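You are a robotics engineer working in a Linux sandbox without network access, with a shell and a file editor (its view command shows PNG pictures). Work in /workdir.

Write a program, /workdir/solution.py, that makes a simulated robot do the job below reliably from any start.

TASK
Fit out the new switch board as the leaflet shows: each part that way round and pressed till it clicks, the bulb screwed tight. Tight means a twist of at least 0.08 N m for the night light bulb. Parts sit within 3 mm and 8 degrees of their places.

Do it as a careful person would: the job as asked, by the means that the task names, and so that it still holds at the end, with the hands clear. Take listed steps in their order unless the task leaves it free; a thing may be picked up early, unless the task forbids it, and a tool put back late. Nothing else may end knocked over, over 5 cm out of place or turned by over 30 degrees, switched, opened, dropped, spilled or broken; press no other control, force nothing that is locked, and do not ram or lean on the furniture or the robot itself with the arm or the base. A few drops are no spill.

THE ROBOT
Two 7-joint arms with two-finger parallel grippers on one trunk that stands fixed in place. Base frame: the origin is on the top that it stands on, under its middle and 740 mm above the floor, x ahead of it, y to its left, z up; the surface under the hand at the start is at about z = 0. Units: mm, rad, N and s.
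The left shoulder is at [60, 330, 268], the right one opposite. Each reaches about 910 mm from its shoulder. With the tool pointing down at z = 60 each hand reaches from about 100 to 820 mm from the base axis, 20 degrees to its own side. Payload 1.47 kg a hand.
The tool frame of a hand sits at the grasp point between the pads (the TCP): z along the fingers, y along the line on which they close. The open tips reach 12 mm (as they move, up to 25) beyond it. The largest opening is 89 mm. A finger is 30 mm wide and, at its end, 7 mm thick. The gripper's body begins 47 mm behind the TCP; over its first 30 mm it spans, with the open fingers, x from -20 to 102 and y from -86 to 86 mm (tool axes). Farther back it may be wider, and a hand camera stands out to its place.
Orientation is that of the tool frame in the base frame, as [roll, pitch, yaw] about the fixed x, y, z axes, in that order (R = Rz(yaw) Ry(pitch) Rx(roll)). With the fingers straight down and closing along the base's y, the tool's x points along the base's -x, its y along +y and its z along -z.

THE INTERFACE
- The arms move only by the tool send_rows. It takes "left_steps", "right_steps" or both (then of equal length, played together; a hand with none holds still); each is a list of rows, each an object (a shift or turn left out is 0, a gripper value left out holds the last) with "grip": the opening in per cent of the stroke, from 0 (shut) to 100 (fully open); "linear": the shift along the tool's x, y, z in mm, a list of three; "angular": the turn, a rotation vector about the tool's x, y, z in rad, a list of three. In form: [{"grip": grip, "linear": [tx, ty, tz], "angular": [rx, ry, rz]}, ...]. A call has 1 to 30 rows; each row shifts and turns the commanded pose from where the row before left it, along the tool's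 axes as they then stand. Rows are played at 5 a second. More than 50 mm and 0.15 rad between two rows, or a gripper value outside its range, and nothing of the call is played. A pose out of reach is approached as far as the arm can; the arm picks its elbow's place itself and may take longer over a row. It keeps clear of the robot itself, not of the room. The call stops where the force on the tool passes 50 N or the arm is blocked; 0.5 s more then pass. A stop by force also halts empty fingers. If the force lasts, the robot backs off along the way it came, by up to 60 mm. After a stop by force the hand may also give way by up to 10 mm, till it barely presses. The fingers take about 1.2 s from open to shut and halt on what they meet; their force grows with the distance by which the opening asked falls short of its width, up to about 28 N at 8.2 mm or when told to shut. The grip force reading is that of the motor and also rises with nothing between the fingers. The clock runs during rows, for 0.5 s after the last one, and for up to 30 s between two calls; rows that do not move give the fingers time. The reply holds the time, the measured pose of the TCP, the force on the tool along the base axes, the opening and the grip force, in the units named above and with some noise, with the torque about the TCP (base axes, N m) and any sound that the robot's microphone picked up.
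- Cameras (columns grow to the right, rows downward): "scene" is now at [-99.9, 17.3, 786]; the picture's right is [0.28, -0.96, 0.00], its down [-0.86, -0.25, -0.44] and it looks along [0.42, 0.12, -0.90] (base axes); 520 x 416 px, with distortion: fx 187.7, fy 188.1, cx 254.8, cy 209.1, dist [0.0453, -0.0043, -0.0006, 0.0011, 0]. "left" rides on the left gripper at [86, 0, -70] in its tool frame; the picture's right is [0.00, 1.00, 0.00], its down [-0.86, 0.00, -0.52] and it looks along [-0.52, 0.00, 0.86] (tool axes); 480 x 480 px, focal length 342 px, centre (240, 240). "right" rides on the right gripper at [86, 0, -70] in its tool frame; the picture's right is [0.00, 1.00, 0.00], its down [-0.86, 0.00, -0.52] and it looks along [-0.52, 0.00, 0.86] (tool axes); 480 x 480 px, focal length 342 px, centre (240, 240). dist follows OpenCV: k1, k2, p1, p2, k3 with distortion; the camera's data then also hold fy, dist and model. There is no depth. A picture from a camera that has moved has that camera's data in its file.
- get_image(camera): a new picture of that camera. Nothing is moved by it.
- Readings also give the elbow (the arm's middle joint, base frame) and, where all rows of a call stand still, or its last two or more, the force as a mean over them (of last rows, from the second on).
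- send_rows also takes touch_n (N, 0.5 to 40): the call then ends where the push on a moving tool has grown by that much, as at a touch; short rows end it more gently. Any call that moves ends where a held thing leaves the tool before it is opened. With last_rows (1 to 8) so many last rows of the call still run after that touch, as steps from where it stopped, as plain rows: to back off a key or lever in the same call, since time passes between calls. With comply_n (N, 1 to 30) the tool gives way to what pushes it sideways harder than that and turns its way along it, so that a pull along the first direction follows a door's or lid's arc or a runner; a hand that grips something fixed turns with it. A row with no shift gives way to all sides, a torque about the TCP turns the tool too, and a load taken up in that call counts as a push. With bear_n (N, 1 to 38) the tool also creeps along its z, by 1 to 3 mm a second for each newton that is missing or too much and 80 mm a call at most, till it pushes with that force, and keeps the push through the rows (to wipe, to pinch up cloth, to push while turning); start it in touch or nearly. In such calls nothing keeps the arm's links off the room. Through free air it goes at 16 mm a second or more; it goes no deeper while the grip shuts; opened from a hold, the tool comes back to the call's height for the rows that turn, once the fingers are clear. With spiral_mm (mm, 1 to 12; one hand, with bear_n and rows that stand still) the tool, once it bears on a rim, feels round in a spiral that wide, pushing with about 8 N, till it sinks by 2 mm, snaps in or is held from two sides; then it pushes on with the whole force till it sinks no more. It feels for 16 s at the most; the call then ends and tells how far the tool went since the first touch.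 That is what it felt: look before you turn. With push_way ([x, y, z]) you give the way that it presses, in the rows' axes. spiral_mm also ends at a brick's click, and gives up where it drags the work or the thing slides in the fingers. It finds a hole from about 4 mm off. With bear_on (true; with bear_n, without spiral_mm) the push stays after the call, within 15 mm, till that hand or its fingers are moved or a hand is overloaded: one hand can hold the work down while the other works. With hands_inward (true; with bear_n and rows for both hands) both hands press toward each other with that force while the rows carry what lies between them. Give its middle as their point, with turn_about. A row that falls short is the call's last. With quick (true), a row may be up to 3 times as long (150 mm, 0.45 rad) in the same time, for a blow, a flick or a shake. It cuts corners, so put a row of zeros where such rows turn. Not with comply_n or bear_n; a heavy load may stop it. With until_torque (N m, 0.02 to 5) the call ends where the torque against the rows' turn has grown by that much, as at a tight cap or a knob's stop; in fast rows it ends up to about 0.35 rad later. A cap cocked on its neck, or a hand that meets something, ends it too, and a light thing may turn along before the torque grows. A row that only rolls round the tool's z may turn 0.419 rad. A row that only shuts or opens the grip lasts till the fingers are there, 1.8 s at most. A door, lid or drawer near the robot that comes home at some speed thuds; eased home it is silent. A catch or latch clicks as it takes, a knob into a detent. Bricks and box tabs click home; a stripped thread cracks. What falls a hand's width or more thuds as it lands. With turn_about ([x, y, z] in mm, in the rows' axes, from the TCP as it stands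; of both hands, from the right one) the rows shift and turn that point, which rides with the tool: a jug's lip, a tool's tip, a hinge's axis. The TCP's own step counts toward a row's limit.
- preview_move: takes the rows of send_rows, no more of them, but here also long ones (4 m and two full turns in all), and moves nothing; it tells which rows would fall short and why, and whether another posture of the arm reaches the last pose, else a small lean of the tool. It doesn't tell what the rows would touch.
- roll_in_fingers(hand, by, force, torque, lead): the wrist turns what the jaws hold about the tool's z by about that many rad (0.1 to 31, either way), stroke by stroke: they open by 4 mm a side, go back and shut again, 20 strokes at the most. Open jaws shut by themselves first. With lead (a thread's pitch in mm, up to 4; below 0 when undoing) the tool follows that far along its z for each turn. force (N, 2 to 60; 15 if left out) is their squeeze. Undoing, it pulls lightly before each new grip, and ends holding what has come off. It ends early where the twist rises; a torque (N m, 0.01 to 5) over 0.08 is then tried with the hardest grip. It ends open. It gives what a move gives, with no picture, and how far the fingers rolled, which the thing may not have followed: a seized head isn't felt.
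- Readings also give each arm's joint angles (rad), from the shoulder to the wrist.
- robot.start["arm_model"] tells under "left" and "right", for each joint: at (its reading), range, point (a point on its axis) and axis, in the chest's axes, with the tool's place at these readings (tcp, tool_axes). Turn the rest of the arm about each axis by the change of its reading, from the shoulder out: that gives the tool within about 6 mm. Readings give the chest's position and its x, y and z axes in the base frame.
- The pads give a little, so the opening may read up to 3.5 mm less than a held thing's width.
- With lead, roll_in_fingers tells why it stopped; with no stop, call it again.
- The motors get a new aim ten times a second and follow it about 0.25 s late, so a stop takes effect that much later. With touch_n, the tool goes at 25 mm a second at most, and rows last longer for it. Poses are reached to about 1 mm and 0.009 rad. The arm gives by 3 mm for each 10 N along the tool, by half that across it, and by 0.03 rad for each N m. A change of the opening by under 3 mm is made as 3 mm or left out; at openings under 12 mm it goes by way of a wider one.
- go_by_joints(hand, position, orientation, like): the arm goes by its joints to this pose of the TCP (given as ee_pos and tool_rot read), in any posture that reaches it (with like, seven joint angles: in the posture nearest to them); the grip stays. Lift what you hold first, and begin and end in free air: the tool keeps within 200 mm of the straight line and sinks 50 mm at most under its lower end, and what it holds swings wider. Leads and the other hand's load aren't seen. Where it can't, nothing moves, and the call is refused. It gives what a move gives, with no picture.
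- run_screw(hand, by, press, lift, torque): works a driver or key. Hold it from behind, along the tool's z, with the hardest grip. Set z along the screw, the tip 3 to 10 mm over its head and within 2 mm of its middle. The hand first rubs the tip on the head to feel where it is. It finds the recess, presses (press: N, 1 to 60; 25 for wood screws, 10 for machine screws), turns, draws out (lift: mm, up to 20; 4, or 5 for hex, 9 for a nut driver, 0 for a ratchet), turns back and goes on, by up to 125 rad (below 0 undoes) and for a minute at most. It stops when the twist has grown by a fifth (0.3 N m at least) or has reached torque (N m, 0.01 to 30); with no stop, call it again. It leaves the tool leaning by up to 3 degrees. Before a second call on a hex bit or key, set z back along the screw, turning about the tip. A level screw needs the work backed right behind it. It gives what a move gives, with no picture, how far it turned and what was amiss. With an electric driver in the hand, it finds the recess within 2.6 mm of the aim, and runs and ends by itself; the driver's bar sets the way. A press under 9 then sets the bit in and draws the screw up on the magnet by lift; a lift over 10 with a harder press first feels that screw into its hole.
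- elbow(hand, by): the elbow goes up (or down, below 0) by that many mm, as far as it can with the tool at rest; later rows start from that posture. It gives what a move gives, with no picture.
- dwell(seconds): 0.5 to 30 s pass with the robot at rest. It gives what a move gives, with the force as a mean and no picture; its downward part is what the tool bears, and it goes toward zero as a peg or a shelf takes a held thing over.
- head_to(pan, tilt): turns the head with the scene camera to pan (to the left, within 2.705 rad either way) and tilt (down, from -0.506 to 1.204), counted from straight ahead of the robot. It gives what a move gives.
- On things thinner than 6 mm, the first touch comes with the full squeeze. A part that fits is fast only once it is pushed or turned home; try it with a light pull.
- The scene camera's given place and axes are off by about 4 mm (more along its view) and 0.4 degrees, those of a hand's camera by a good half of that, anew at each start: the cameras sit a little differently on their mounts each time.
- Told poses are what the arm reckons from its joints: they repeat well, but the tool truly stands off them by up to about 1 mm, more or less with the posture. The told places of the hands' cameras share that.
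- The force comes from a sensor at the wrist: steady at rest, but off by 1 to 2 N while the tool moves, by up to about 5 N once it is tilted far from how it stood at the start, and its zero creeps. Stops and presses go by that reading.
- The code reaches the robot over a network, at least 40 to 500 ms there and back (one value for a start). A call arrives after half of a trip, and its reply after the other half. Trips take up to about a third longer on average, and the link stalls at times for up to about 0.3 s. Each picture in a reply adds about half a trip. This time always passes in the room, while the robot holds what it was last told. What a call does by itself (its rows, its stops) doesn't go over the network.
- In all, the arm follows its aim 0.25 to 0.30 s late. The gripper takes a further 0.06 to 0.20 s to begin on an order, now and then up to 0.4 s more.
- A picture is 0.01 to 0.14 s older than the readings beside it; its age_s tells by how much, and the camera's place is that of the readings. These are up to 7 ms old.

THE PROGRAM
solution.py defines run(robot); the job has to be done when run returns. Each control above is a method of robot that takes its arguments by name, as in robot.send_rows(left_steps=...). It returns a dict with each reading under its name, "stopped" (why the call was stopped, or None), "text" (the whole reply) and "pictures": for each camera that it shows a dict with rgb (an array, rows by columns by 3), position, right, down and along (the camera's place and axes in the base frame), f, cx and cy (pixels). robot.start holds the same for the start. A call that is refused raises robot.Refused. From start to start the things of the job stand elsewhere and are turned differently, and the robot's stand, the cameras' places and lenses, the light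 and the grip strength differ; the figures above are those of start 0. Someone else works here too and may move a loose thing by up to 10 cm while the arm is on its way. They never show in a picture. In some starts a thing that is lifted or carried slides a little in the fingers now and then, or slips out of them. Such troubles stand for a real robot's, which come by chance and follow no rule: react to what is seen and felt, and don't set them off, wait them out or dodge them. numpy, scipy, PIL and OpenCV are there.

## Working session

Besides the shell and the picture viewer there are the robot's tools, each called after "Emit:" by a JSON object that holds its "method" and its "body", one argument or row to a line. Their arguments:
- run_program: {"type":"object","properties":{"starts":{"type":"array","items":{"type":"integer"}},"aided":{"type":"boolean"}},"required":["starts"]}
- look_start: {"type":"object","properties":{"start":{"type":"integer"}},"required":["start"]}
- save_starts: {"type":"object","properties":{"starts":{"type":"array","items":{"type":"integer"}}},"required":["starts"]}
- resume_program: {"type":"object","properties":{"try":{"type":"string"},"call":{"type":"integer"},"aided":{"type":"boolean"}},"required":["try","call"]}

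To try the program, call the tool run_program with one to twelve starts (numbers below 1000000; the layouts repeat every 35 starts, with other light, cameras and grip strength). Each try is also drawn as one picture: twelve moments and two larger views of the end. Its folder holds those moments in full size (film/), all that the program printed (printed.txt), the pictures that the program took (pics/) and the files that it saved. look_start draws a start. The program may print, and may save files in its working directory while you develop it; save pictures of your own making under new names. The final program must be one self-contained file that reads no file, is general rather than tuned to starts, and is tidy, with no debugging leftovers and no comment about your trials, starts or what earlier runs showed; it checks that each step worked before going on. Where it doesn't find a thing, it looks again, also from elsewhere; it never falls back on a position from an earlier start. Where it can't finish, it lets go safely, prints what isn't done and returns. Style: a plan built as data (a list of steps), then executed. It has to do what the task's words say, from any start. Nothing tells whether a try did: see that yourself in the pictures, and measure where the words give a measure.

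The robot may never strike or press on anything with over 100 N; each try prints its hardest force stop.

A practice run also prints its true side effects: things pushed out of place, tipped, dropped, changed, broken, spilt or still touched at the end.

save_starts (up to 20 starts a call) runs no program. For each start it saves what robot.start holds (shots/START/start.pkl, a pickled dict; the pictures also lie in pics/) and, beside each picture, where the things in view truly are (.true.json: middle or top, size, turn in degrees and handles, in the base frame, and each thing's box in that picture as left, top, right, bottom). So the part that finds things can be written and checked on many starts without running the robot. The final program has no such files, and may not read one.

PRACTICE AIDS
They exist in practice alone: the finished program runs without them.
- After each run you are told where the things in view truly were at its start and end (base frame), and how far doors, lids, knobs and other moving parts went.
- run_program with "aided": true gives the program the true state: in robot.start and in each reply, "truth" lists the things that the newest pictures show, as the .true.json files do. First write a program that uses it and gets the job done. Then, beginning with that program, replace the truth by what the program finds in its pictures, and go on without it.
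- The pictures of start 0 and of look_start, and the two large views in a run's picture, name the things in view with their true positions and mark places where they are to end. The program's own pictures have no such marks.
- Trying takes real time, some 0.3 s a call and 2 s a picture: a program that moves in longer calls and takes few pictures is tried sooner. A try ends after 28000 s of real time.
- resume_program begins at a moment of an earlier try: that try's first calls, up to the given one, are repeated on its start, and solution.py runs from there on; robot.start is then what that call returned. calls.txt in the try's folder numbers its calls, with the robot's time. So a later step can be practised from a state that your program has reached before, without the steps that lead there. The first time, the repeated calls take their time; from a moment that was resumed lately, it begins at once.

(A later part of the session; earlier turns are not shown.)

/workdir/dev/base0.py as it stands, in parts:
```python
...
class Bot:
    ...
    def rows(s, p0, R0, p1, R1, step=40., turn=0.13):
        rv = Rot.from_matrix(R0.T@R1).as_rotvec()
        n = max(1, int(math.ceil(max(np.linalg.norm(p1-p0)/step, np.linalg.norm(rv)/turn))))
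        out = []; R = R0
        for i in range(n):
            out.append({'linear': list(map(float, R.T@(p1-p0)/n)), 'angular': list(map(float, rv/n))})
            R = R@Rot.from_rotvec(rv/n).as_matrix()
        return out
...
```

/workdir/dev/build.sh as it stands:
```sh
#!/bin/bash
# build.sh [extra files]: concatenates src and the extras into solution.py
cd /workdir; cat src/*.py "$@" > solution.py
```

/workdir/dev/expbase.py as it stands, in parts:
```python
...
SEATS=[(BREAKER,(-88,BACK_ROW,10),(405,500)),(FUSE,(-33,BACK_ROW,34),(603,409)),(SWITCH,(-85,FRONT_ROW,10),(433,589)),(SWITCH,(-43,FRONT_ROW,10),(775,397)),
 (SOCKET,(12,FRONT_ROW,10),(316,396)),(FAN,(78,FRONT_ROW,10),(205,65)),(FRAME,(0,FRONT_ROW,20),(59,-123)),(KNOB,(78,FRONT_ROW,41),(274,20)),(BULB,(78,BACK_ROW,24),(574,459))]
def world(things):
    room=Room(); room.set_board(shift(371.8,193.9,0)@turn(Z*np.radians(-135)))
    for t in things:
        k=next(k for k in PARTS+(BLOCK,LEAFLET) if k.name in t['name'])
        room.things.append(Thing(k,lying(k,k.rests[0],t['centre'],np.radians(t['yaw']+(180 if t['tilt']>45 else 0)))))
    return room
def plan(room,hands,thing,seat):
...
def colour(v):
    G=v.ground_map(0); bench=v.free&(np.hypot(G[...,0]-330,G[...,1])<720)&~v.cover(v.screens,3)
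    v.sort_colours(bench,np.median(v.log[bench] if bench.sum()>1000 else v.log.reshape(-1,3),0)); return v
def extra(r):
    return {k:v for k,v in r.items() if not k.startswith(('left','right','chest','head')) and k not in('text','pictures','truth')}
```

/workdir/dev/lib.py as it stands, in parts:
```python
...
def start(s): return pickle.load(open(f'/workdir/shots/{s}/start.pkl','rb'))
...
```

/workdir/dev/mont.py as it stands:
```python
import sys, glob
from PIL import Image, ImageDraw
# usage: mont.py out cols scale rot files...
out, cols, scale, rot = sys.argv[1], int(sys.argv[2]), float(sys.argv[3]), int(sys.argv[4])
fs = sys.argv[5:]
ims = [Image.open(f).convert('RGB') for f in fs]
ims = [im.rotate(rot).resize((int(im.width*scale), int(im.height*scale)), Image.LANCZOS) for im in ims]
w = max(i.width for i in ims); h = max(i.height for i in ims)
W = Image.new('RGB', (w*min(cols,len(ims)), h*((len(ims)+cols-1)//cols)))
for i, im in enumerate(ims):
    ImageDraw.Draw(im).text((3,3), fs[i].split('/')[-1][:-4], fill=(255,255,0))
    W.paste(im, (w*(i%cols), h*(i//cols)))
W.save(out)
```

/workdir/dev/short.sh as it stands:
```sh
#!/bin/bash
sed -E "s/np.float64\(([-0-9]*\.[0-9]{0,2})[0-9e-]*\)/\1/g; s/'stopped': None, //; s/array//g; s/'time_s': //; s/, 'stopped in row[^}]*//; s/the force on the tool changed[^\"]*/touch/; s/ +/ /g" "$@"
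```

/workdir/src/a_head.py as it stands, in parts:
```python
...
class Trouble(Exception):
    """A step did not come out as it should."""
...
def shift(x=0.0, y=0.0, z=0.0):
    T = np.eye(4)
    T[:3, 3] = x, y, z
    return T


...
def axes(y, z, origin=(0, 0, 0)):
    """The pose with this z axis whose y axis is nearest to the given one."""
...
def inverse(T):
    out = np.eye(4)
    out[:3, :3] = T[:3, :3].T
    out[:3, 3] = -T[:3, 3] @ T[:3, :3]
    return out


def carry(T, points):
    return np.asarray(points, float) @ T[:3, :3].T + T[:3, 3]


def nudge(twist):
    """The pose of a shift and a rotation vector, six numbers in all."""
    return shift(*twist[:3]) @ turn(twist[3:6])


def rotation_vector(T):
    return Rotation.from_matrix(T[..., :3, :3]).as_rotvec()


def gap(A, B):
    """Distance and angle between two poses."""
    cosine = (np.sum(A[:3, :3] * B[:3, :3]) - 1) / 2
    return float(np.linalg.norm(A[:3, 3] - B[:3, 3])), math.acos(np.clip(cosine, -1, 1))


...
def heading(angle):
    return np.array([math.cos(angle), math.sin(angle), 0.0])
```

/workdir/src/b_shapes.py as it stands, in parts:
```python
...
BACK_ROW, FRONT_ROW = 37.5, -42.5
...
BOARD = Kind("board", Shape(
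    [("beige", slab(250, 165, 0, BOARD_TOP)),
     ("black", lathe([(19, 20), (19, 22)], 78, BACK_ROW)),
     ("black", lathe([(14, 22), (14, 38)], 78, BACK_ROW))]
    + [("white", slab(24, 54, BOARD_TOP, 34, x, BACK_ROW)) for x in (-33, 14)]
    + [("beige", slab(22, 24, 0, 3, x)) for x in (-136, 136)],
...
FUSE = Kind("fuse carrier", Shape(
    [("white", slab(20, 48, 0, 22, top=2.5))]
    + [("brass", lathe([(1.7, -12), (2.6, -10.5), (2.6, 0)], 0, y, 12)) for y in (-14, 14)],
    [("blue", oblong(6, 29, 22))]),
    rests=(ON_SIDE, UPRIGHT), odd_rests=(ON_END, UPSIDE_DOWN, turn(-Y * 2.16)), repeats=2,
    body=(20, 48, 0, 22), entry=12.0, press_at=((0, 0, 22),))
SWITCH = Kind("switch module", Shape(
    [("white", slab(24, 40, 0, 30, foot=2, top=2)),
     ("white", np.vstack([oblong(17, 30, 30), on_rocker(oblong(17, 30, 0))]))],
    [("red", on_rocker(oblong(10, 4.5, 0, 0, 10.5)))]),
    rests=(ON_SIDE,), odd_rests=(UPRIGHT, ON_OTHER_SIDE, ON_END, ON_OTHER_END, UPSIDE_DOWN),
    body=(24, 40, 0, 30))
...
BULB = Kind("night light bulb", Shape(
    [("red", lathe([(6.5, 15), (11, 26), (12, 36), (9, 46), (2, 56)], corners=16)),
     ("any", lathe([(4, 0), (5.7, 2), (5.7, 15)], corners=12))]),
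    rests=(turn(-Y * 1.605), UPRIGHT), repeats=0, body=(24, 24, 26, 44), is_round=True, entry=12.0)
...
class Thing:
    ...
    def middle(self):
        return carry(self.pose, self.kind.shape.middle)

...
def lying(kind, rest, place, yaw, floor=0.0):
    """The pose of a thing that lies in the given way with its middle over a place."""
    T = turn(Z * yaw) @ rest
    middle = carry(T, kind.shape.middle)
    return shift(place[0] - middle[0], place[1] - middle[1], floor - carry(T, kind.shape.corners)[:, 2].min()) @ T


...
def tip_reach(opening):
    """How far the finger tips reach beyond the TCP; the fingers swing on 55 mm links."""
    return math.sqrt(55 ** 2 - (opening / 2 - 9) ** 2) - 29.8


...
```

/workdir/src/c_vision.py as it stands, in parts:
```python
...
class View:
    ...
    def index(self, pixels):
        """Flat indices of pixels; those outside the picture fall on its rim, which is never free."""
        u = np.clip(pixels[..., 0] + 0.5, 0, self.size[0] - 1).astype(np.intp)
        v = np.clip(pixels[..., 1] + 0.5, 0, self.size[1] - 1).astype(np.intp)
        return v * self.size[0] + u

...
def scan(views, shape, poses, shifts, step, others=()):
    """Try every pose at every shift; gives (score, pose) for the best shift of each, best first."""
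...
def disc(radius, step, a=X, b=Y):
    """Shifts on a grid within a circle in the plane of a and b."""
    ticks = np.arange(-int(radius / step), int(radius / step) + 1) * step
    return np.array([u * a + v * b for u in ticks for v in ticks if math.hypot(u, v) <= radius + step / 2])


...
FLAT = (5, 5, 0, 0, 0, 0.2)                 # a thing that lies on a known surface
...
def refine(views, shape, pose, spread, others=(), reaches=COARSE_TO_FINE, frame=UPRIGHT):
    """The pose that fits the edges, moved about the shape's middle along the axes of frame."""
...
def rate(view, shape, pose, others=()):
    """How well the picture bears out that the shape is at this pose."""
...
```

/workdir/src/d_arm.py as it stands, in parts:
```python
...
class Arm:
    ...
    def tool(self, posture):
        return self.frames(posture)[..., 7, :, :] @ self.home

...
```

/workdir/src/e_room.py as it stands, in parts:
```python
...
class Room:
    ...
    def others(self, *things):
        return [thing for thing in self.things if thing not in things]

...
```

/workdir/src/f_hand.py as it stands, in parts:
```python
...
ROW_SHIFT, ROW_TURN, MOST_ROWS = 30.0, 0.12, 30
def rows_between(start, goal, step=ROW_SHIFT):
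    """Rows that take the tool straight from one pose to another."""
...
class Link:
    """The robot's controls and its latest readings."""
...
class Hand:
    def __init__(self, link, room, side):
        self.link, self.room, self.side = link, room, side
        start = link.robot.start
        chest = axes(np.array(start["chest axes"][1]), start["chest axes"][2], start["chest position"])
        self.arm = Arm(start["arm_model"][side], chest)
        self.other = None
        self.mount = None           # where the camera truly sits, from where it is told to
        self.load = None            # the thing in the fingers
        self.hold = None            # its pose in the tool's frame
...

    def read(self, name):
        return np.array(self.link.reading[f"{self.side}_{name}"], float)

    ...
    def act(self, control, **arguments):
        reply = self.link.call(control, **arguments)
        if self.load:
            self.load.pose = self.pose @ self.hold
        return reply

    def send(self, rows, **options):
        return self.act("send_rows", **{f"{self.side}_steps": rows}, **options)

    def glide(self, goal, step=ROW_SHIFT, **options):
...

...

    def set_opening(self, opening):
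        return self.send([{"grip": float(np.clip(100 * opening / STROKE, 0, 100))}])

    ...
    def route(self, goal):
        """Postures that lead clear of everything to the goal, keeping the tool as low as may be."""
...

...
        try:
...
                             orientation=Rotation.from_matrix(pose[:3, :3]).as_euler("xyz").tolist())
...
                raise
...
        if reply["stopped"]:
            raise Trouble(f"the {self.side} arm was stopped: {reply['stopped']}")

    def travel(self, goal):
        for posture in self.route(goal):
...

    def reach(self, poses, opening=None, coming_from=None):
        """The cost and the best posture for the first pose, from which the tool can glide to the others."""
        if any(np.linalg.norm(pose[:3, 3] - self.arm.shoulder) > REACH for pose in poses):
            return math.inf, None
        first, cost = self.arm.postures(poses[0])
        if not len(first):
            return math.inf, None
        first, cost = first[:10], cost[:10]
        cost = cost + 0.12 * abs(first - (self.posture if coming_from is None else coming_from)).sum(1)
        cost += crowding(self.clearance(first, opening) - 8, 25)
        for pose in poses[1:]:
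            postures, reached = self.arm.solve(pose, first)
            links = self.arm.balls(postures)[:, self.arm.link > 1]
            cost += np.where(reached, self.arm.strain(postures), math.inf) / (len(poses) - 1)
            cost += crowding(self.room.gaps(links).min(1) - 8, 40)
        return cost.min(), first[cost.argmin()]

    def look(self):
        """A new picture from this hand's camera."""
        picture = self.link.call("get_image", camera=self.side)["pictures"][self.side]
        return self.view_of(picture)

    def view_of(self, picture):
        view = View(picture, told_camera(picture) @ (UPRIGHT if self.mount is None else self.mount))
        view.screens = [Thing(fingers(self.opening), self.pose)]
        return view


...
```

```bash
cd /workdir && python - <<'E'
p='src/f_hand.py'; s=open(p).read()
s=s.replace('''        self.hold = None            # its pose in the tool's frame
''','''        self.hold = None            # its pose in the tool's frame
        self.aim = self.pose        # the pose that the tool was last told to take
''')
s=s.replace('''    def send(self, rows, **options):
        return self.act("send_rows", **{f"{self.side}_steps": rows}, **options)

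    def glide(self, goal, step=ROW_SHIFT, **options):
        return self.send(rows_between(self.pose, goal, step), **options)
''','''    def send(self, rows, **options):
        return self.act("send_rows", **{f"{self.side}_steps": rows}, **options)

    def glide(self, goal, step=ROW_SHIFT, **options):
        """Move the tool straight toward a pose; tells whether it got there."""
        reply = self.send(rows_between(self.aim, goal, step), **options)
        distance, angle = gap(self.pose, goal)
        arrived = not reply["stopped"] and distance < 3 and angle < 0.03
        self.aim = goal if arrived else self.pose
        return arrived

    def bear(self, force, rows=6, **options):
        """Push straight down with this force for so many rows."""
        self.send([{}] * rows, bear_n=force, push_way=(-Z @ self.pose[:3, :3]).tolist(), **options)
        self.aim = self.pose
''')
a=s.index("    def travel(self, goal):"); b=s.index("    def reach(self")
s=s[:a]+'''    def hop(self, goal, splits=3):
        """Turn the joints evenly to a posture, in halves if the robot will not do it in one."""
        pose = self.arm.tool(goal)
        try:
            reply = self.act("go_by_joints", hand=self.side, position=pose[:3, 3].tolist(), like=goal.tolist(),
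                             orientation=Rotation.from_matrix(pose[:3, :3]).as_euler("xyz").tolist())
        except Trouble:
            if not splits:
                raise
            self.hop((self.posture + goal) / 2, splits - 1)
            return self.hop(goal, splits - 1)
        self.aim = self.pose if reply["stopped"] else pose
        if reply["stopped"]:
            raise Trouble(f"the {self.side} arm was stopped: {reply['stopped']}")

    def travel(self, goal):
        for posture in self.route(goal):
            self.hop(posture)

'''+s[b:]
open(p,'w').write(s)
E
cat > dev/exp4.py <<'E'
def run(robot):
    link=Link(robot); room=world(robot.start['truth'])
    L,R=Hand(link,room,'left'),Hand(link,room,'right'); L.other,R.other=R,L
    L.mount=nudge([-1.15,2.3,-2.3,-.0037,-.0031,-.0046])
    R.travel(np.array([-2.3,-.7,0,2.3,0,1.54,0]))
    h=L; B=room.board.pose
    def show(tag,seat=None):
        print('   ',tag,'F',h.read('force'),'T',h.read('wrist_torque'),'w',h.opening,h.read('grasp_force'),extra(link.reading), '' if seat is None else ('part',(inverse(seat)@h.pose@h.hold)[:3,3],np.degrees(rotation_vector(inverse(seat)@h.pose@h.hold))))
    def true(kind):
        for t in robot.get_image(camera='left')['truth']:
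            if kind.name in t['name']: print('    TRUE',carry(inverse(B),t['centre']),t['yaw'],t['tilt'],t['foot_top_z'])
    for kind,at,near,off in [(*SEATS[0],0),(*SEATS[1],0),(*SEATS[2],0),(*SEATS[3],3.2),(BULB,(78,BACK_ROW,26),(574,459),0)]:
      try:
        thing=min((t for t in room.things if t.kind is kind),key=lambda t:np.linalg.norm(t.middle[:2]-near)); seat=B@shift(*at)
        print('=====',kind.name)
        for k in range(3):
            c,q=min((h.reach([axes(heading(a),-Z,thing.middle+Z*95)]) for a in np.arange(0,6.2,.785)),key=lambda e:e[0])
            h.set_opening(88); h.travel(q); v=colour(h.look()); oth=room.others(thing)
            f=scan([v],kind.shape,[lying(kind,kind.rests[0],thing.middle,a) for a in np.arange(0,6.28,.175)],disc(12,3),3,oth)
            thing.pose=max((refine([v],kind.shape,p,FLAT,oth) for s,p in f[:5]),key=lambda p:rate(v,kind.shape,p,oth).score)
            best=plan(room,[h],thing,seat)
            if len(best)<2: raise Trouble('no plan')
            cost,h,grip,goal,a,b,q0,q1,cc=best; T0=thing.pose@grip
            print(' plan',np.array(cc),'open',a,b,'lean',np.degrees(np.arccos(-T0[2,2])).round(),'cam z',T0[2,0].round(2),q0,q1)
            h.travel(q0); h.set_opening(a); r=robot.get_image(camera='left'); v2=colour(h.view_of(r['pictures']['left']))
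            thing.pose=refine([v,v2],kind.shape,thing.pose,FLAT,oth); T0=thing.pose@grip
            if rate(v2,kind.shape,thing.pose,oth).score>0: break
            t=min((t for t in r['truth'] if kind.name in t['name']),key=lambda t:np.linalg.norm(t['centre']-thing.middle)); print(' MOVED',t['centre'])
            thing.pose=lying(kind,kind.rests[0],t['centre'],0)
        h.glide(T0,touch_n=6); h.look()
        h.set_opening(0); show('shut'); h.load,h.hold=thing,inverse(h.pose)@thing.pose; h.hold[1,3]=0; h.look()
        h.glide(shift(z=60)@h.aim); h.look()
        h.travel(q1); h.look()
        T1=goal@inverse(h.hold)
        h.glide(shift(z=kind.entry+6)@T1,touch_n=6); show('hover',goal); v=colour(h.look()); true(kind)
        p=refine([v],kind.shape,thing.pose,(1,.5,1,.005,.01,.005),frame=h.pose); print('    in hand',(inverse(thing.pose)@p)[:3,3],np.degrees(rotation_vector(inverse(thing.pose)@p)),rate(v,kind.shape,p))
        pb=refine([v],BOARD.shape,B,(2,2,0,0,0,.01),room.others(room.board)); print('    board',(inverse(seat)@pb@inverse(B)@seat)[:3,3],np.degrees(rotation_vector(inverse(B)@pb)))
        h.hold=inverse(h.pose)@p; goal=pb@inverse(B)@goal; T1=goal@shift(off)@inverse(h.hold)
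        h.glide(shift(z=kind.entry+3)@T1); show('hover',goal)
        for n in ((4,4) if kind is BULB else (8,8)): h.bear(n); show(f'bear{n}',goal)
        h.look()
        if off: h.bear(12,spiral_mm=5); show('spiral',goal); print(link.reading['text'][-400:])
        for n in (() if kind is BULB else (15,22,28,36)):
            h.bear(n); show(f'bear{n}',goal)
            if link.reading.get('heard'): break
        h.look()
        h.set_opening(b); show('open',goal); h.load=None; thing.pose=goal
        h.glide(shift(z=70)@h.aim); true(kind)
      except Trouble as e:
        print('TROUBLE',e)
    thing.pose=B@shift(78,BACK_ROW,35)
    T=lambda a,z:axes(heading(a),-Z,carry(thing.pose,Z*z))
    c,q,a=min(((*h.reach([T(a,110),T(a,50)],36),a) for a in np.arange(0,6.2,.785)),key=lambda e:e[0]+(abs(e[1][6]) if e[1] is not None else 0))
    h.travel(q); h.set_opening(36); h.look(); h.glide(T(a,50),touch_n=4); show('around'); true(BULB)
E
dev/build.sh dev/expbase.py dev/exp4.py
```

```text
(no output)
```

Emit:
{"method": "run_program", "body": {
  "starts": [0],
  "aided": true
}}

```text
start 0: the program ran to its end; ended at 208 s after 159 calls; force stops 0; side effects: none; picture: runs/010_start0/film.png
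truly, at the start (base frame, mm): small circuit breaker middle [405.0, 500.0, 17.0], turned 24.0 degrees; fuse carrier middle [796.0, 228.0, 10.0], turned 7.0 degrees; fuse carrier middle [603.0, 409.0, 10.0], turned 157.0 degrees; switch module middle [433.0, 589.0, 12.0], turned 84.0 degrees; switch module middle [775.0, 397.0, 12.0], turned 176.0 degrees; socket module middle [316.0, 396.0, 15.0], turned 49.0 degrees; fan speed module middle [205.0, 65.0, 21.0], turned -40.0 degrees; face frame middle [59.0, -123.0, 8.0], turned -142.0 degrees; fan speed knob middle [274.0, 20.0, 9.0], turned 156.0 degrees; night light bulb middle [574.0, 459.0, 12.0], turned 66.0 degrees; switch board leaflet middle [519.0, -115.0, 133.0], turned -130.0 degrees; parts block middle [686.0, 225.0, 12.0], turned -160.0 degrees
truly, at the end (base frame, mm): fuse carrier middle [796.0, 228.0, 10.0], turned 7.0 degrees; fuse carrier middle [423.0, 189.0, 45.0], turned -135.0 degrees; switch module middle [403.0, 283.0, 27.0], turned -135.0 degrees; switch module middle [373.0, 253.0, 28.0], turned -135.0 degrees; socket module middle [316.0, 396.0, 15.0], turned 49.0 degrees; fan speed module middle [205.0, 65.0, 21.0], turned -40.0 degrees; face frame middle [59.0, -123.0, 8.0], turned -142.0 degrees; fan speed knob middle [274.0, 20.0, 9.0], turned 156.0 degrees; night light bulb middle [344.0, 111.0, 63.0], turned 5.0 degrees; switch board leaflet middle [519.0, -115.0, 133.0], turned -130.0 degrees; parts block middle [686.0, 225.0, 12.0], turned -160.0 degrees
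 went since the first touch: [2.5, 1.5, -7.2]
chest position: [0.1, 0.1, 268.0]
chest axes: [[1.0, 0.0, 0.0], [0.0, 1.0, 0.0], [0.0, 0.0, 1.0]]
head pan, tilt: [0.279, 1.117]
stopped in row 6 (left hand): it sank and bears again, or is held from two sides; the commanded pose is now the measured one
    bear15 F [-2.  -1.4 15.2] T [ 0.42 -0.12  0.19] w 40.0 27.5 {'stopped': None, 'time_s': 161.5} ('part', array([0.03, 0.45, 3.6 ]), array([0.73, 1.39, 0.31]))
    bear22 F [-1.2 -0.9 20.7] T [0.56 0.07 0.02] w 40.0 26.9 {'stopped': None, 'time_s': 163.4, 'heard': 'snap'} ('part', array([ 0.06,  0.52, -0.28]), array([0.49, 1.44, 0.22]))
    open F [ 0.7 -0.7 -1.3] T [ 0.17 -0.05  0.12] w 53.9 0.0 {'stopped': None, 'time_s': 165.1} ('part', array([ 0.06,  0.48, -0.28]), array([0.42, 1.44, 0.2 ]))
    TRUE [-85.06 -40.94  27.  ] -135.0 2 [10.0, 45.0]
    TRUE [-42.64 -40.94  28.  ] -135.0 1 [10.0, 45.0]
===== night light bulb
 plan [3.42 0.31 0.61] open 38 38 lean 32.0 cam z -0.53 [-0.15  0.85 -0.01  1.17 -0.16  1.65 -0.29] [-0.1   0.56  0.44  1.84  0.33  1.68 -2.61]
    shut F [-1.2  0.5  0.3] T [-0.06 -0.14  0.02] w 23.6 28.0 {'stopped': None, 'time_s': 182.4} 
    hover F [-3.   0.8 -0.4] T [-0.08 -0.18  0.2 ] w 23.6 27.6 {'stopped': None, 'time_s': 190.8} ('part', array([-0.12, -0.07, 17.8 ]), array([0.08, 0.  , 0.27]))
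    TRUE [78.28 37.55 71.  ] 6.0 0 [43.0, 99.0]
    in hand [ 0.08 -0.29  0.5 ] [-0.   -0.25 -0.  ] Rating(score=np.float64(53.795281909788066), edges=np.float64(0.5128819214655533), colours=np.float64(0.8496880245176303), shown=np.float64(0.9565217391304348))
    board [0.35 0.07 0.  ] [0.   0.   0.11]
    hover F [-3.  1.  0.] T [-0.07 -0.23  0.22] w 23.6 27.8 {'stopped': None, 'time_s': 191.9} ('part', array([ 0.23, -0.12, 14.6 ]), array([ 0.08, -0.25,  0.16]))
    bear4 F [-1.1 -0.7  2.1] T [-0.09 -0.12  0.25] w 23.6 28.7 {'stopped': None, 'time_s': 193.8} ('part', array([ 1.27, -1.31,  9.6 ]), array([ 0.03, -0.25,  0.26]))
    bear4 F [-1.1 -0.7  2.7] T [-0.11 -0.16  0.27] w 23.6 28.2 {'stopped': None, 'time_s': 195.6} ('part', array([ 1.2 , -1.33,  9.64]), array([-0.01, -0.13,  0.26]))
    open F [-2.8  1.1  0.1] T [-0.08 -0.22  0.22] w 38.4 0.0 {'stopped': None, 'time_s': 197.1} ('part', array([0.06, 0.13, 8.2 ]), array([-0.01, -0.25, -0.25]))
    TRUE [78.28 38.96 63.  ] 5.0 0 [35.0, 91.0]
    around F [-0.4  0.2 -0.2] T [-0.04 -0.06  0.  ] w 35.3 0.0 {'stopped': None, 'time_s': 207.4} 
    TRUE [78.28 38.96 63.  ] 5.0 0 [35.0, 91.0]
```

```bash
cd /workdir && dev/short.sh $(ls -d runs/* | tail -1)/printed.txt | sed -E 's/ T \[[^]]*\]//'; tail -3 $(ls -d runs/* | tail -1)/calls.txt
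```

```text
===== circuit breaker
 plan [4.41 0.67 0.82] open 70.0 70.0 lean 38.0 cam z -0.61 [-0.61 0.48 0.24 1.83 -0.18 1.5 -0.04] [ 0.33 0.03 0.33 2.55 -1.28 0.98 2.45]
 shut F [-1.2 1.1 0.9] w 56.1 27.1 {20.6} 
 hover F [ 1.3 -1.2 -2.1] w 56.1 27.0 {28.7} ('part', ([ 0.14, -0.38, 15.63]), ([ 0.18, 0.01, -0.09]))
 TRUE [-87.19 37.55 50. ] -135.0 0 [27.0, 74.0]
 in hand [ 0.06 -1.02 -0.73] [-0.01 0.06 0.12] Rating(score=311.12, edges=0.71, colours=0.52, shown=0.94)
 board [-0.04 0.12 0. ] [0. 0. 0.07]
 hover F [ 1.2 -1.3 -1.8] w 56.1 27.5 {29.8} ('part', ([-0.32, -0.1 , 12.9 ]), ([ 0.17, 0.07, -0.04]))
 bear8 F [-3.1 1. 14.6] w 56.1 27.6 {31.6} ('part', ([-0.68, 0.81, -1.17]), ([0.13, 0.59, 0.18]))
 bear8 F [-1.2 -0.5 9.4] w 56.1 27.1 {33.5} ('part', ([-0.45, 0.76, -1.13]), ([0.17, 0.36, 0.19]))
 bear15 F [-1.7 0.4 13.8] w 56.1 27.5 {35.4} ('part', ([-0.58, 0.73, -1.16]), ([0.23, 0.64, 0.22]))
 bear22 F [-6.9 2.5 20.8] w 56.1 26.9 {37.3, 'heard': 'snap'} ('part', ([-0.51, 0.51, -2.16]), ([0.03, 0.64, 0.26]))
 open F [ 1.1 -1.1 -1.5] w 70.1 0.0 {39.0} ('part', ([-0.51, 0.36, -2.26]), ([0.03, 0.64, 0.26]))
 TRUE [-87.89 39.67 34. ] -135.0 0 [10.0, 57.0]
===== fuse carrier
 plan [5.02 0.67 0.85] open 62.0 62.0 lean 38.0 cam z -0.61 [-1.3 0.53 1.07 2.41 0.18 -0.03 2.15] [ 0.6 0.02 0.27 2.55 -1.12 1.08 2.48]
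 shut F [ 0.2 0.3 -0.6] w 48.0 27.3 {53.7} 
 hover F [ 1.3 -1.4 -1.4] w 48.0 27.6 {63.5} ('part', ([-0.37, 0.01, 18.12]), ([ 0.09, -0.04, -0.23]))
 TRUE [-324.07 275.84 10. ] 7.0 90 [0.0, 20.0]
 TRUE [-32.74 38.25 55. ] -135.0 0 [38.0, 72.0]
 in hand [ 0.05 -0.62 -1.58] [0.07 0.85 0.02] Rating(score=195.26, edges=0.59, colours=0.71, shown=1.0)
 board [-0.6 -0.08 0. ] [0. 0. 0.05]
 hover F [ 1.1 -1.5 -1.4] w 48.0 27.1 {64.6} ('part', ([-0.56, -0.09, 15.46]), ([-0.09, 0.34, -0.16]))
 bear8 F [-0.5 -0.9 6. ] w 48.0 27.8 {66.5} ('part', ([0.37, 0.62, 8.26]), ([-0.09, 0.34, 0.01]))
 bear8 F [-0.8 -0.7 6.5] w 48.0 27.5 {68.3} ('part', ([0.35, 0.93, 7.98]), ([-0.09, 0.4 , -0.05]))
 bear15 F [-3.3 0.7 14.7] w 48.0 27.1 {70.3} ('part', ([0.41, 0.96, 7.37]), ([ 0.02, 0.63, -0.02]))
 bear22 F [-5.3 2.3 20.7] w 48.0 27.5 {72.1} ('part', ([0.45, 1.05, 7.28]), ([ 0.26, 0.92, -0.05]))
 bear28 F [-7. 3.3 26.7] w 48.0 27.1 {73.9} ('part', ([0.54, 1.01, 7.15]), ([0.26, 1.09, 0.07]))
 bear36 F [-9.4 5.1 35. ] w 48.0 26.9 {75.8} ('part', ([0.56, 1.02, 7.18]), ([0.33, 1.44, 0.09]))
 open F [ 1.2 -0.9 -1.4] w 62.0 0.0 {77.5} ('part', ([0.66, 0.94, 7.23]), ([ 0.39, 1.55, -0. ]))
 TRUE [-324.07 275.84 10. ] 7.0 90 [0.0, 20.0]
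 TRUE [-32.74 39.67 45. ] -135.0 1 [28.0, 63.0]
===== switch module
 plan [6.97 0.53 0.91] open 54.0 48.0 lean 38.0 cam z -0.61 [-0.84 0.55 -0. 1.72 0.4 1.42 0.51] [ 0.81 0.35 0.15 2.58 1.86 -1.01 -0.23]
 shut F [-1.2 0.9 -0.2] w 40.0 27.5 {94.9} 
 hover F [ 0.9 -1.2 -1.5] w 40.0 27.9 {104.6} ('part', ([-0.07, 0.21, 16.06]), ([ 0.06, -0.1 , -0.06]))
 TRUE [-85.06 -42.36 42. ] -135.0 0 [25.0, 59.0]
 TRUE [-428.72 141.49 12. ] 176.0 90 [0.0, 24.0]
 in hand [-0.17 -0.66 -0.75] [ 0. -0.04 0. ] Rating(score=88.18, edges=0.52, colours=0.22, shown=0.97)
 board [-0.11 0.31 0. ] [0. 0. 0.14]
 hover F [ 0.8 -0.9 -1.7] w 40.0 27.7 {105.8} ('part', ([ 0.23, -0.19, 12.9 ]), ([-0.01, -0.15, -0.17]))
 bear8 F [ 0.6 -1.4 7.2] w 40.0 28.1 {107.6} ('part', ([-0.27, 0.4 , 7.78]), ([ 0.09, 0.37, -0.02]))
 bear8 F [ 0.2 -1.6 7.1] w 40.0 28.3 {109.4} ('part', ([-0.13, 0.44, 6.48]), ([ 0.09, 0.37, -0.13]))
 bear15 F [-0.3 -3. 14. ] w 40.0 27.6 {111.4} ('part', ([-0.13, 0.43, 5.38]), ([ 0.37, 0.66, -0.15]))
 bear22 F [-1.8 -1.9 21.7] w 40.0 27.6 {113.2} ('part', ([-0.02, 0.46, 4.45]), ([0.33, 1.12, 0.06]))
 bear28 F [-2.2 -3.3 28.2] w 40.0 28.1 {115.0, 'heard': 'snap'} ('part', ([-0.05, 0.55, 0.33]), ([ 0.29, 1.06, -0.06]))
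 open F [ 0.7 -1.5 -1.1] w 48.0 0.0 {116.8} ('part', ([0.02, 0.48, 0.23]), ([ 0.29, 1.06, -0.06]))
 TRUE [-85.06 -40.94 27. ] -135.0 2 [10.0, 45.0]
 TRUE [-428.72 141.49 12. ] 176.0 90 [0.0, 24.0]
===== switch module
 plan [6.65 1.08 0.93] open 54.0 54.0 lean 38.0 cam z -0.61 [-0.1 0.65 0.06 1.83 0.5 0.01 2.58] [ 0.73 0.39 0.37 2.56 1.94 -1.12 -0.19]
 shut F [ 0.4 -0.5 -1.1] w 40.0 26.8 {137.0} 
 hover F [ 1.3 -1. -1.4] w 40.0 26.9 {149.2} ('part', ([ 0.37, -0.31, 16.1 ]), ([ 0.08, 0.01, -0.01]))
 TRUE [-85.06 -40.94 27. ] -135.0 2 [10.0, 45.0]
 TRUE [-42.64 -42.36 43. ] -135.0 0 [26.0, 60.0]
 in hand [-0.25 -0.93 -0.87] [0.02 0.05 0.07] Rating(score=89.99, edges=0.55, colours=0.14, shown=0.97)
 board [-0.3 0.11 0. ] [ 0. 0. -0.02]
 hover F [ 1.2 -1.1 -1.5] w 40.0 27.6 {150.4} ('part', ([ 3.18, -0.43, 13.14]), ([0.09, 0.06, 0.09]))
 bear8 F [ 0.5 -0.3 7.2] w 40.0 27.1 {152.2} ('part', ([ 3.07, -0.51, 11.76]), ([0.02, 0.41, 0.18]))
 bear8 F [ 0.4 -0.1 7.3] w 40.0 27.1 {154.0} ('part', ([ 3.07, -0.51, 11.76]), ([0.02, 0.41, 0.18]))
 spiral F [ 0.9 -1. -1.1] w 40.0 26.5 {'stopped': 'stopped in row 6 (left hand): it sank and bears again, or is held from two sides; the commanded pose is now the measured one', 159.7, 'the left tool went since the first touch': [2.5, 1.5, -7.2]} ('part', ([0.07, 0.71, 4.73]), ([0.51, 0.64, 0.11]))
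 [149.0, -209.8, 525.9]
left joints allow a turn about the tool's z of: [3.142, -4.189]
the left tool went since the first touch: [2.5, 1.5, -7.2]
chest position: [0.1, 0.1, 268.0]
chest axes: [[1.0, 0.0, 0.0], [0.0, 1.0, 0.0], [0.0, 0.0, 1.0]]
head pan, tilt: [0.279, 1.117]
stopped in row 6 (left hand): it sank and bears again, or is held from two sides; the commanded pose is now the measured one
 bear15 F [-2. -1.4 15.2] w 40.0 27.5 {161.5} ('part', ([0.03, 0.45, 3.6 ]), ([0.73, 1.39, 0.31]))
 bear22 F [-1.2 -0.9 20.7] w 40.0 26.9 {163.4, 'heard': 'snap'} ('part', ([ 0.06, 0.52, -0.28]), ([0.49, 1.44, 0.22]))
 open F [ 0.7 -0.7 -1.3] w 53.9 0.0 {165.1} ('part', ([ 0.06, 0.48, -0.28]), ([0.42, 1.44, 0.2 ]))
 TRUE [-85.06 -40.94 27. ] -135.0 2 [10.0, 45.0]
 TRUE [-42.64 -40.94 28. ] -135.0 1 [10.0, 45.0]
===== night light bulb
 plan [3.42 0.31 0.61] open 38 38 lean 32.0 cam z -0.53 [-0.15 0.85 -0.01 1.17 -0.16 1.65 -0.29] [-0.1 0.56 0.44 1.84 0.33 1.68 -2.61]
 shut F [-1.2 0.5 0.3] w 23.6 28.0 {182.4} 
 hover F [-3. 0.8 -0.4] w 23.6 27.6 {190.8} ('part', ([-0.12, -0.07, 17.8 ]), ([0.08, 0. , 0.27]))
 TRUE [78.28 37.55 71. ] 6.0 0 [43.0, 99.0]
 in hand [ 0.08 -0.29 0.5 ] [-0. -0.25 -0. ] Rating(score=53.79, edges=0.51, colours=0.84, shown=0.95)
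 board [0.35 0.07 0. ] [0. 0. 0.11]
 hover F [-3. 1. 0.] w 23.6 27.8 {191.9} ('part', ([ 0.23, -0.12, 14.6 ]), ([ 0.08, -0.25, 0.16]))
 bear4 F [-1.1 -0.7 2.1] w 23.6 28.7 {193.8} ('part', ([ 1.27, -1.31, 9.6 ]), ([ 0.03, -0.25, 0.26]))
 bear4 F [-1.1 -0.7 2.7] w 23.6 28.2 {195.6} ('part', ([ 1.2 , -1.33, 9.64]), ([-0.01, -0.13, 0.26]))
 open F [-2.8 1.1 0.1] w 38.4 0.0 {197.1} ('part', ([0.06, 0.13, 8.2 ]), ([-0.01, -0.25, -0.25]))
 TRUE [78.28 38.96 63. ] 5.0 0 [35.0, 91.0]
 around F [-0.4 0.2 -0.2] w 35.3 0.0 {207.4} 
 TRUE [78.28 38.96 63. ] 5.0 0 [35.0, 91.0]
154 204.3 s get_image
155 207.4 s send_rows
156 207.5 s get_image
```

```bash
cd /workdir && cat > dev/exp5.py <<'E'
def run(robot):
    link=Link(robot); room=world([])
    L,R=Hand(link,room,'left'),Hand(link,room,'right'); L.other,R.other=R,L
    h=L; B=room.board.pose
    def show(tag,seat=None):
        print('   ',tag,carry(inverse(B),h.pose[:3,3]),'F',h.read('force'),'T',h.read('wrist_torque').tolist(),'w',h.opening,h.read('grasp_force'),h.posture[6],extra(link.reading))
    def true(kind):
        for t in robot.get_image(camera='left')['truth']:
            if kind.name in t['name']: print('    TRUE',carry(inverse(B),t['centre']),t['yaw'],t['tilt'],t['foot_top_z'])
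    for k in range(5):
        h.act('roll_in_fingers',hand='left',by=6.3,force=15,torque=0.12,lead=2.5); show('roll'); true(BULB)
        if 'twist' in link.reading['text'] and k>0 and link.reading['stopped']: break
    print(link.reading['text'])
    h.aim=h.pose; h.set_opening(0); h.act('dwell',seconds=1); show('held')
    for k in range(5):
        h.send([{'angular':[0,0,.02]}]*2+[{}]*3,until_torque=.15); show('twist')
        if link.reading['stopped']: break
    true(BULB)
    h.set_opening(40); h.aim=h.pose; h.glide(shift(z=60)@h.aim)
    T=lambda a,z:axes(B[:3,0]*a,-Z,carry(B,(-33,BACK_ROW,56+tip_reach(0)+z)))
    c,q,a=min(((*h.reach([T(a,50),T(a,0)],0),a) for a in (1,-1)),key=lambda e:e[0])
    h.travel(q); h.set_opening(0); h.glide(T(a,10),touch_n=5); true(FUSE)
    for n in (8,15,22,28,33,38):
        h.bear(n); show(f'bear{n}')
        if link.reading.get('heard'): break
    h.glide(T(a,60)); true(FUSE)
    T=lambda a,z:axes(B[:3,1]*a,-Z,carry(B,(-85,FRONT_ROW-7,42.5+tip_reach(0)+z)))
    c,q,a=min(((*h.reach([T(a,50),T(a,0)],0),a) for a in (1,-1)),key=lambda e:e[0])
    h.travel(q); h.glide(T(a,5),touch_n=5); true(SWITCH)
    for n in (8,25):
        h.bear(n); show(f'bear{n}')
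    h.bear(25,comply_n=3); show('comply')
    h.glide(T(a,60)); true(SWITCH)
E
dev/build.sh dev/expbase.py dev/exp5.py; python dev/mont.py v/a.png 6 0.65 180 $(ls runs/010_start0/pics/*_left.png | sed -n '5,6p;8p;10,12p;16,17p;19p;21,23p;27,28p;30p;32,34p;50p;52p;54p;56,58p')
```

```text
(no output)
```

Emit:
{"method": "resume_program", "body": {
  "try": "010_start0",
  "call": 155,
  "aided": true
}}

```text
start 0: the program ran to its end; ended at 331 s after 29 calls; force stops 0; side effects: none; picture: runs/011_start0/film.png
truly, at the start (base frame, mm): small circuit breaker middle [405.0, 500.0, 17.0], turned 24.0 degrees; fuse carrier middle [796.0, 228.0, 10.0], turned 7.0 degrees; fuse carrier middle [603.0, 409.0, 10.0], turned 157.0 degrees; switch module middle [433.0, 589.0, 12.0], turned 84.0 degrees; switch module middle [775.0, 397.0, 12.0], turned 176.0 degrees; socket module middle [316.0, 396.0, 15.0], turned 49.0 degrees; fan speed module middle [205.0, 65.0, 21.0], turned -40.0 degrees; face frame middle [59.0, -123.0, 8.0], turned -142.0 degrees; fan speed knob middle [274.0, 20.0, 9.0], turned 156.0 degrees; night light bulb middle [574.0, 459.0, 12.0], turned 66.0 degrees; switch board leaflet middle [519.0, -115.0, 133.0], turned -130.0 degrees; parts block middle [686.0, 225.0, 12.0], turned -160.0 degrees
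truly, at the end (base frame, mm): small circuit breaker middle [462.0, 228.0, 34.0], turned -135.0 degrees; fuse carrier middle [796.0, 228.0, 10.0], turned 7.0 degrees; fuse carrier middle [423.0, 189.0, 41.0], turned -135.0 degrees; switch module middle [403.0, 283.0, 27.0], turned -135.0 degrees; switch module middle [373.0, 253.0, 28.0], turned -135.0 degrees; socket module middle [316.0, 396.0, 15.0], turned 49.0 degrees; fan speed module middle [205.0, 65.0, 21.0], turned -40.0 degrees; face frame middle [59.0, -123.0, 8.0], turned -142.0 degrees; fan speed knob middle [274.0, 20.0, 9.0], turned 156.0 degrees; night light bulb middle [344.0, 111.0, 54.0], turned 6.0 degrees; parts block middle [686.0, 225.0, 12.0], turned -160.0 degrees; switch board leaflet middle [519.0, -115.0, 133.0], turned -130.0 degrees

left_mean force: [-0.05, 0.15, 0.02]
left_wrist_torque: [-0.02, 0.0, 0.0]
left_width: 35.3
left_grasp_force: 0.1
left_joint angles: [0.339, -0.091, 0.323, 2.642, 0.054, 0.578, -0.12]
left_elbow: [76.1, 307.1, 563.9]
right_ee_pos: [-121.9, -532.8, 346.5]
right_tool_rot: [3.14, -0.002, -2.3]
right_force: [-0.2, 0.0, -0.5]
right_mean force: [-0.18, 0.02, -0.35]
right_wrist_torque: [0.0, -0.03, 0.01]
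right_width: 88.7
right_grasp_force: 0.0
right_joint angles: [-2.225, -0.702, -0.049, 2.3, -0.035, 1.541, 0.04]
right_elbow: [149.1, -210.0, 526.0]
chest position: [0.1, 0.1, 268.0]
chest axes: [[1.0, 0.0, 0.0], [0.0, 1.0, 0.0], [0.0, 0.0, 1.0]]
head pan, tilt: [0.279, 1.117]
fingers rolled: 5.62
strokes: 5
stopped: the twist at the wrist rose to the torque asked for
    held [77.85 38.96 75.2 ] F [0.1 0.1 0. ] T [-0.02, 0.0, -0.12] w 23.9 27.9 -0.124 {'stopped': None, 'time_s': 302.1}
    twist [77.85 38.96 75.2 ] F [ 0.  -0.1  0.3] T [0.04, -0.01, -0.05] w 23.9 27.8 -0.154 {'stopped': 'stopped in row 4 (left hand): the torque grew by the amount asked; the commanded pose is now the measured one', 'time_s': 303.3, 'stopped in row 4 (left hand)': 'the torque grew by the amount asked; the commanded pose is now the measured one'}
    TRUE [78.28 38.96 54.  ] 6.0 0 [26.0, 82.0]
    TRUE [-324.07  275.84   10.  ] 7.0 90 [0.0, 20.0]
    TRUE [-32.74  39.67  45.  ] -135.0 1 [28.0, 63.0]
    bear8 [-33.52  37.62  86.3 ] F [-2.1  1.6  7.1] T [0.04, 0.03, -0.01] w 0.0 21.9 -0.428 {'stopped': None, 'time_s': 314.7}
    bear15 [-33.73  37.83  85.9 ] F [-5.2  3.2 15.1] T [0.05, 0.15, -0.01] w 0.0 22.2 -0.426 {'stopped': None, 'time_s': 316.5}
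    bear22 [-33.16  37.69  82.2 ] F [-8.9  4.  21.5] T [0.1, 0.22, 0.01] w 0.0 22.1 -0.421 {'stopped': None, 'time_s': 318.3, 'heard': 'snap'}
    TRUE [-324.07  275.84   10.  ] 7.0 90 [0.0, 20.0]
    TRUE [-32.74  39.67  41.  ] -135.0 0 [24.0, 58.0]
    TRUE [-85.06 -40.94  27.  ] -135.0 1 [10.0, 45.0]
    TRUE [-42.64 -40.94  28.  ] -135.0 2 [10.0, 46.0]
    bear8 [-85.42 -49.36  66.7 ] F [-1.9  1.1  7.8] T [0.04, -0.01, 0.0] w 0.0 20.7 0.859 {'stopped': None, 'time_s': 326.2}
    bear25 [-85.49 -49.43  66.5 ] F [-10.7   1.9  25.9] T [0.02, 0.14, -0.02] w 0.0 20.8 0.855 {'stopped': None, 'time_s': 328.0}
    comply [-85.35 -49.71  66.4 ] F [-4.2  0.  26.1] T [-0.03, 0.02, 0.01] w 0.0 21.4 0.848 {'stopped': None, 'time_s': 329.8}
    TRUE [-85.06 -40.94  27.  ] -135.0 0 [10.0, 44.0]
    TRUE [-42.64 -40.94  28.  ] -135.0 2 [10.0, 46.0]
```

```bash
cd /workdir && dev/short.sh $(ls -d runs/* | tail -1)/printed.txt | grep -v '^right\|^chest\|^head' | cut -c1-420
```

```text
 roll [77.99 38.82 81.2 ] F [-0.2 0.3 -0.2] T [-0.04, -0.02, 0.0] w 35.3 0.1 -0.197 {234.4, 'fingers rolled': 6.301, 'strokes': 4}
 TRUE [78.28 38.96 60. ] 4.0 0 [32.0, 88.0]
 roll [77.78 38.61 78.5 ] F [-0.1 -0.1 0.1] T [0.01, -0.02, 0.0] w 35.3 0.2 -0.22 {263.5, 'fingers rolled': 6.301, 'strokes': 4}
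 TRUE [78.28 38.96 57. ] 3.0 0 [29.0, 85.0]
 roll [77.85 38.96 75.2 ] F [0. 0.1 0. ] T [-0.02, 0.0, 0.0] w 35.3 0.1 -0.12 {'stopped': 'the twist at the wrist rose to the torque asked for', 298.9, 'fingers rolled': 5.62, 'strokes': 5}
 TRUE [78.28 38.96 54. ] 7.0 0 [26.0, 82.0]
time_s: 298.9
left_ee_pos: [344.3, 111.3, 75.2]
left_tool_rot: [-3.142, -0.007, -0.737]
left_force: [0.0, 0.1, 0.0]
left_mean force: [-0.05, 0.15, 0.02]
left_wrist_torque: [-0.02, 0.0, 0.0]
left_width: 35.3
left_grasp_force: 0.1
left_joint angles: [0.339, -0.091, 0.323, 2.642, 0.054, 0.578, -0.12]
left_elbow: [76.1, 307.1, 563.9]
fingers rolled: 5.62
strokes: 5
stopped: the twist at the wrist rose to the torque asked for
 held [77.85 38.96 75.2 ] F [0.1 0.1 0. ] T [-0.02, 0.0, -0.12] w 23.9 27.9 -0.124 {302.1}
 twist [77.85 38.96 75.2 ] F [ 0. -0.1 0.3] T [0.04, -0.01, -0.05] w 23.9 27.8 -0.154 {'stopped': 'stopped in row 4 (left hand): the torque grew by the amount asked; the commanded pose is now the measured one', 303.3}
 TRUE [78.28 38.96 54. ] 6.0 0 [26.0, 82.0]
 TRUE [-324.07 275.84 10. ] 7.0 90 [0.0, 20.0]
 TRUE [-32.74 39.67 45. ] -135.0 1 [28.0, 63.0]
 bear8 [-33.52 37.62 86.3 ] F [-2.1 1.6 7.1] T [0.04, 0.03, -0.01] w 0.0 21.9 -0.428 {314.7}
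 bear15 [-33.73 37.83 85.9 ] F [-5.2 3.2 15.1] T [0.05, 0.15, -0.01] w 0.0 22.2 -0.426 {316.5}
 bear22 [-33.16 37.69 82.2 ] F [-8.9 4. 21.5] T [0.1, 0.22, 0.01] w 0.0 22.1 -0.421 {318.3, 'heard': 'snap'}
 TRUE [-324.07 275.84 10. ] 7.0 90 [0.0, 20.0]
 TRUE [-32.74 39.67 41. ] -135.0 0 [24.0, 58.0]
 TRUE [-85.06 -40.94 27. ] -135.0 1 [10.0, 45.0]
 TRUE [-42.64 -40.94 28. ] -135.0 2 [10.0, 46.0]
 bear8 [-85.42 -49.36 66.7 ] F [-1.9 1.1 7.8] T [0.04, -0.01, 0.0] w 0.0 20.7 0.859 {326.2}
 bear25 [-85.49 -49.43 66.5 ] F [-10.7 1.9 25.9] T [0.02, 0.14, -0.02] w 0.0 20.8 0.855 {328.0}
 comply [-85.35 -49.71 66.4 ] F [-4.2 0. 26.1] T [-0.03, 0.02, 0.01] w 0.0 21.4 0.848 {329.8}
 TRUE [-85.06 -40.94 27. ] -135.0 0 [10.0, 44.0]
 TRUE [-42.64 -40.94 28. ] -135.0 2 [10.0, 46.0]
```

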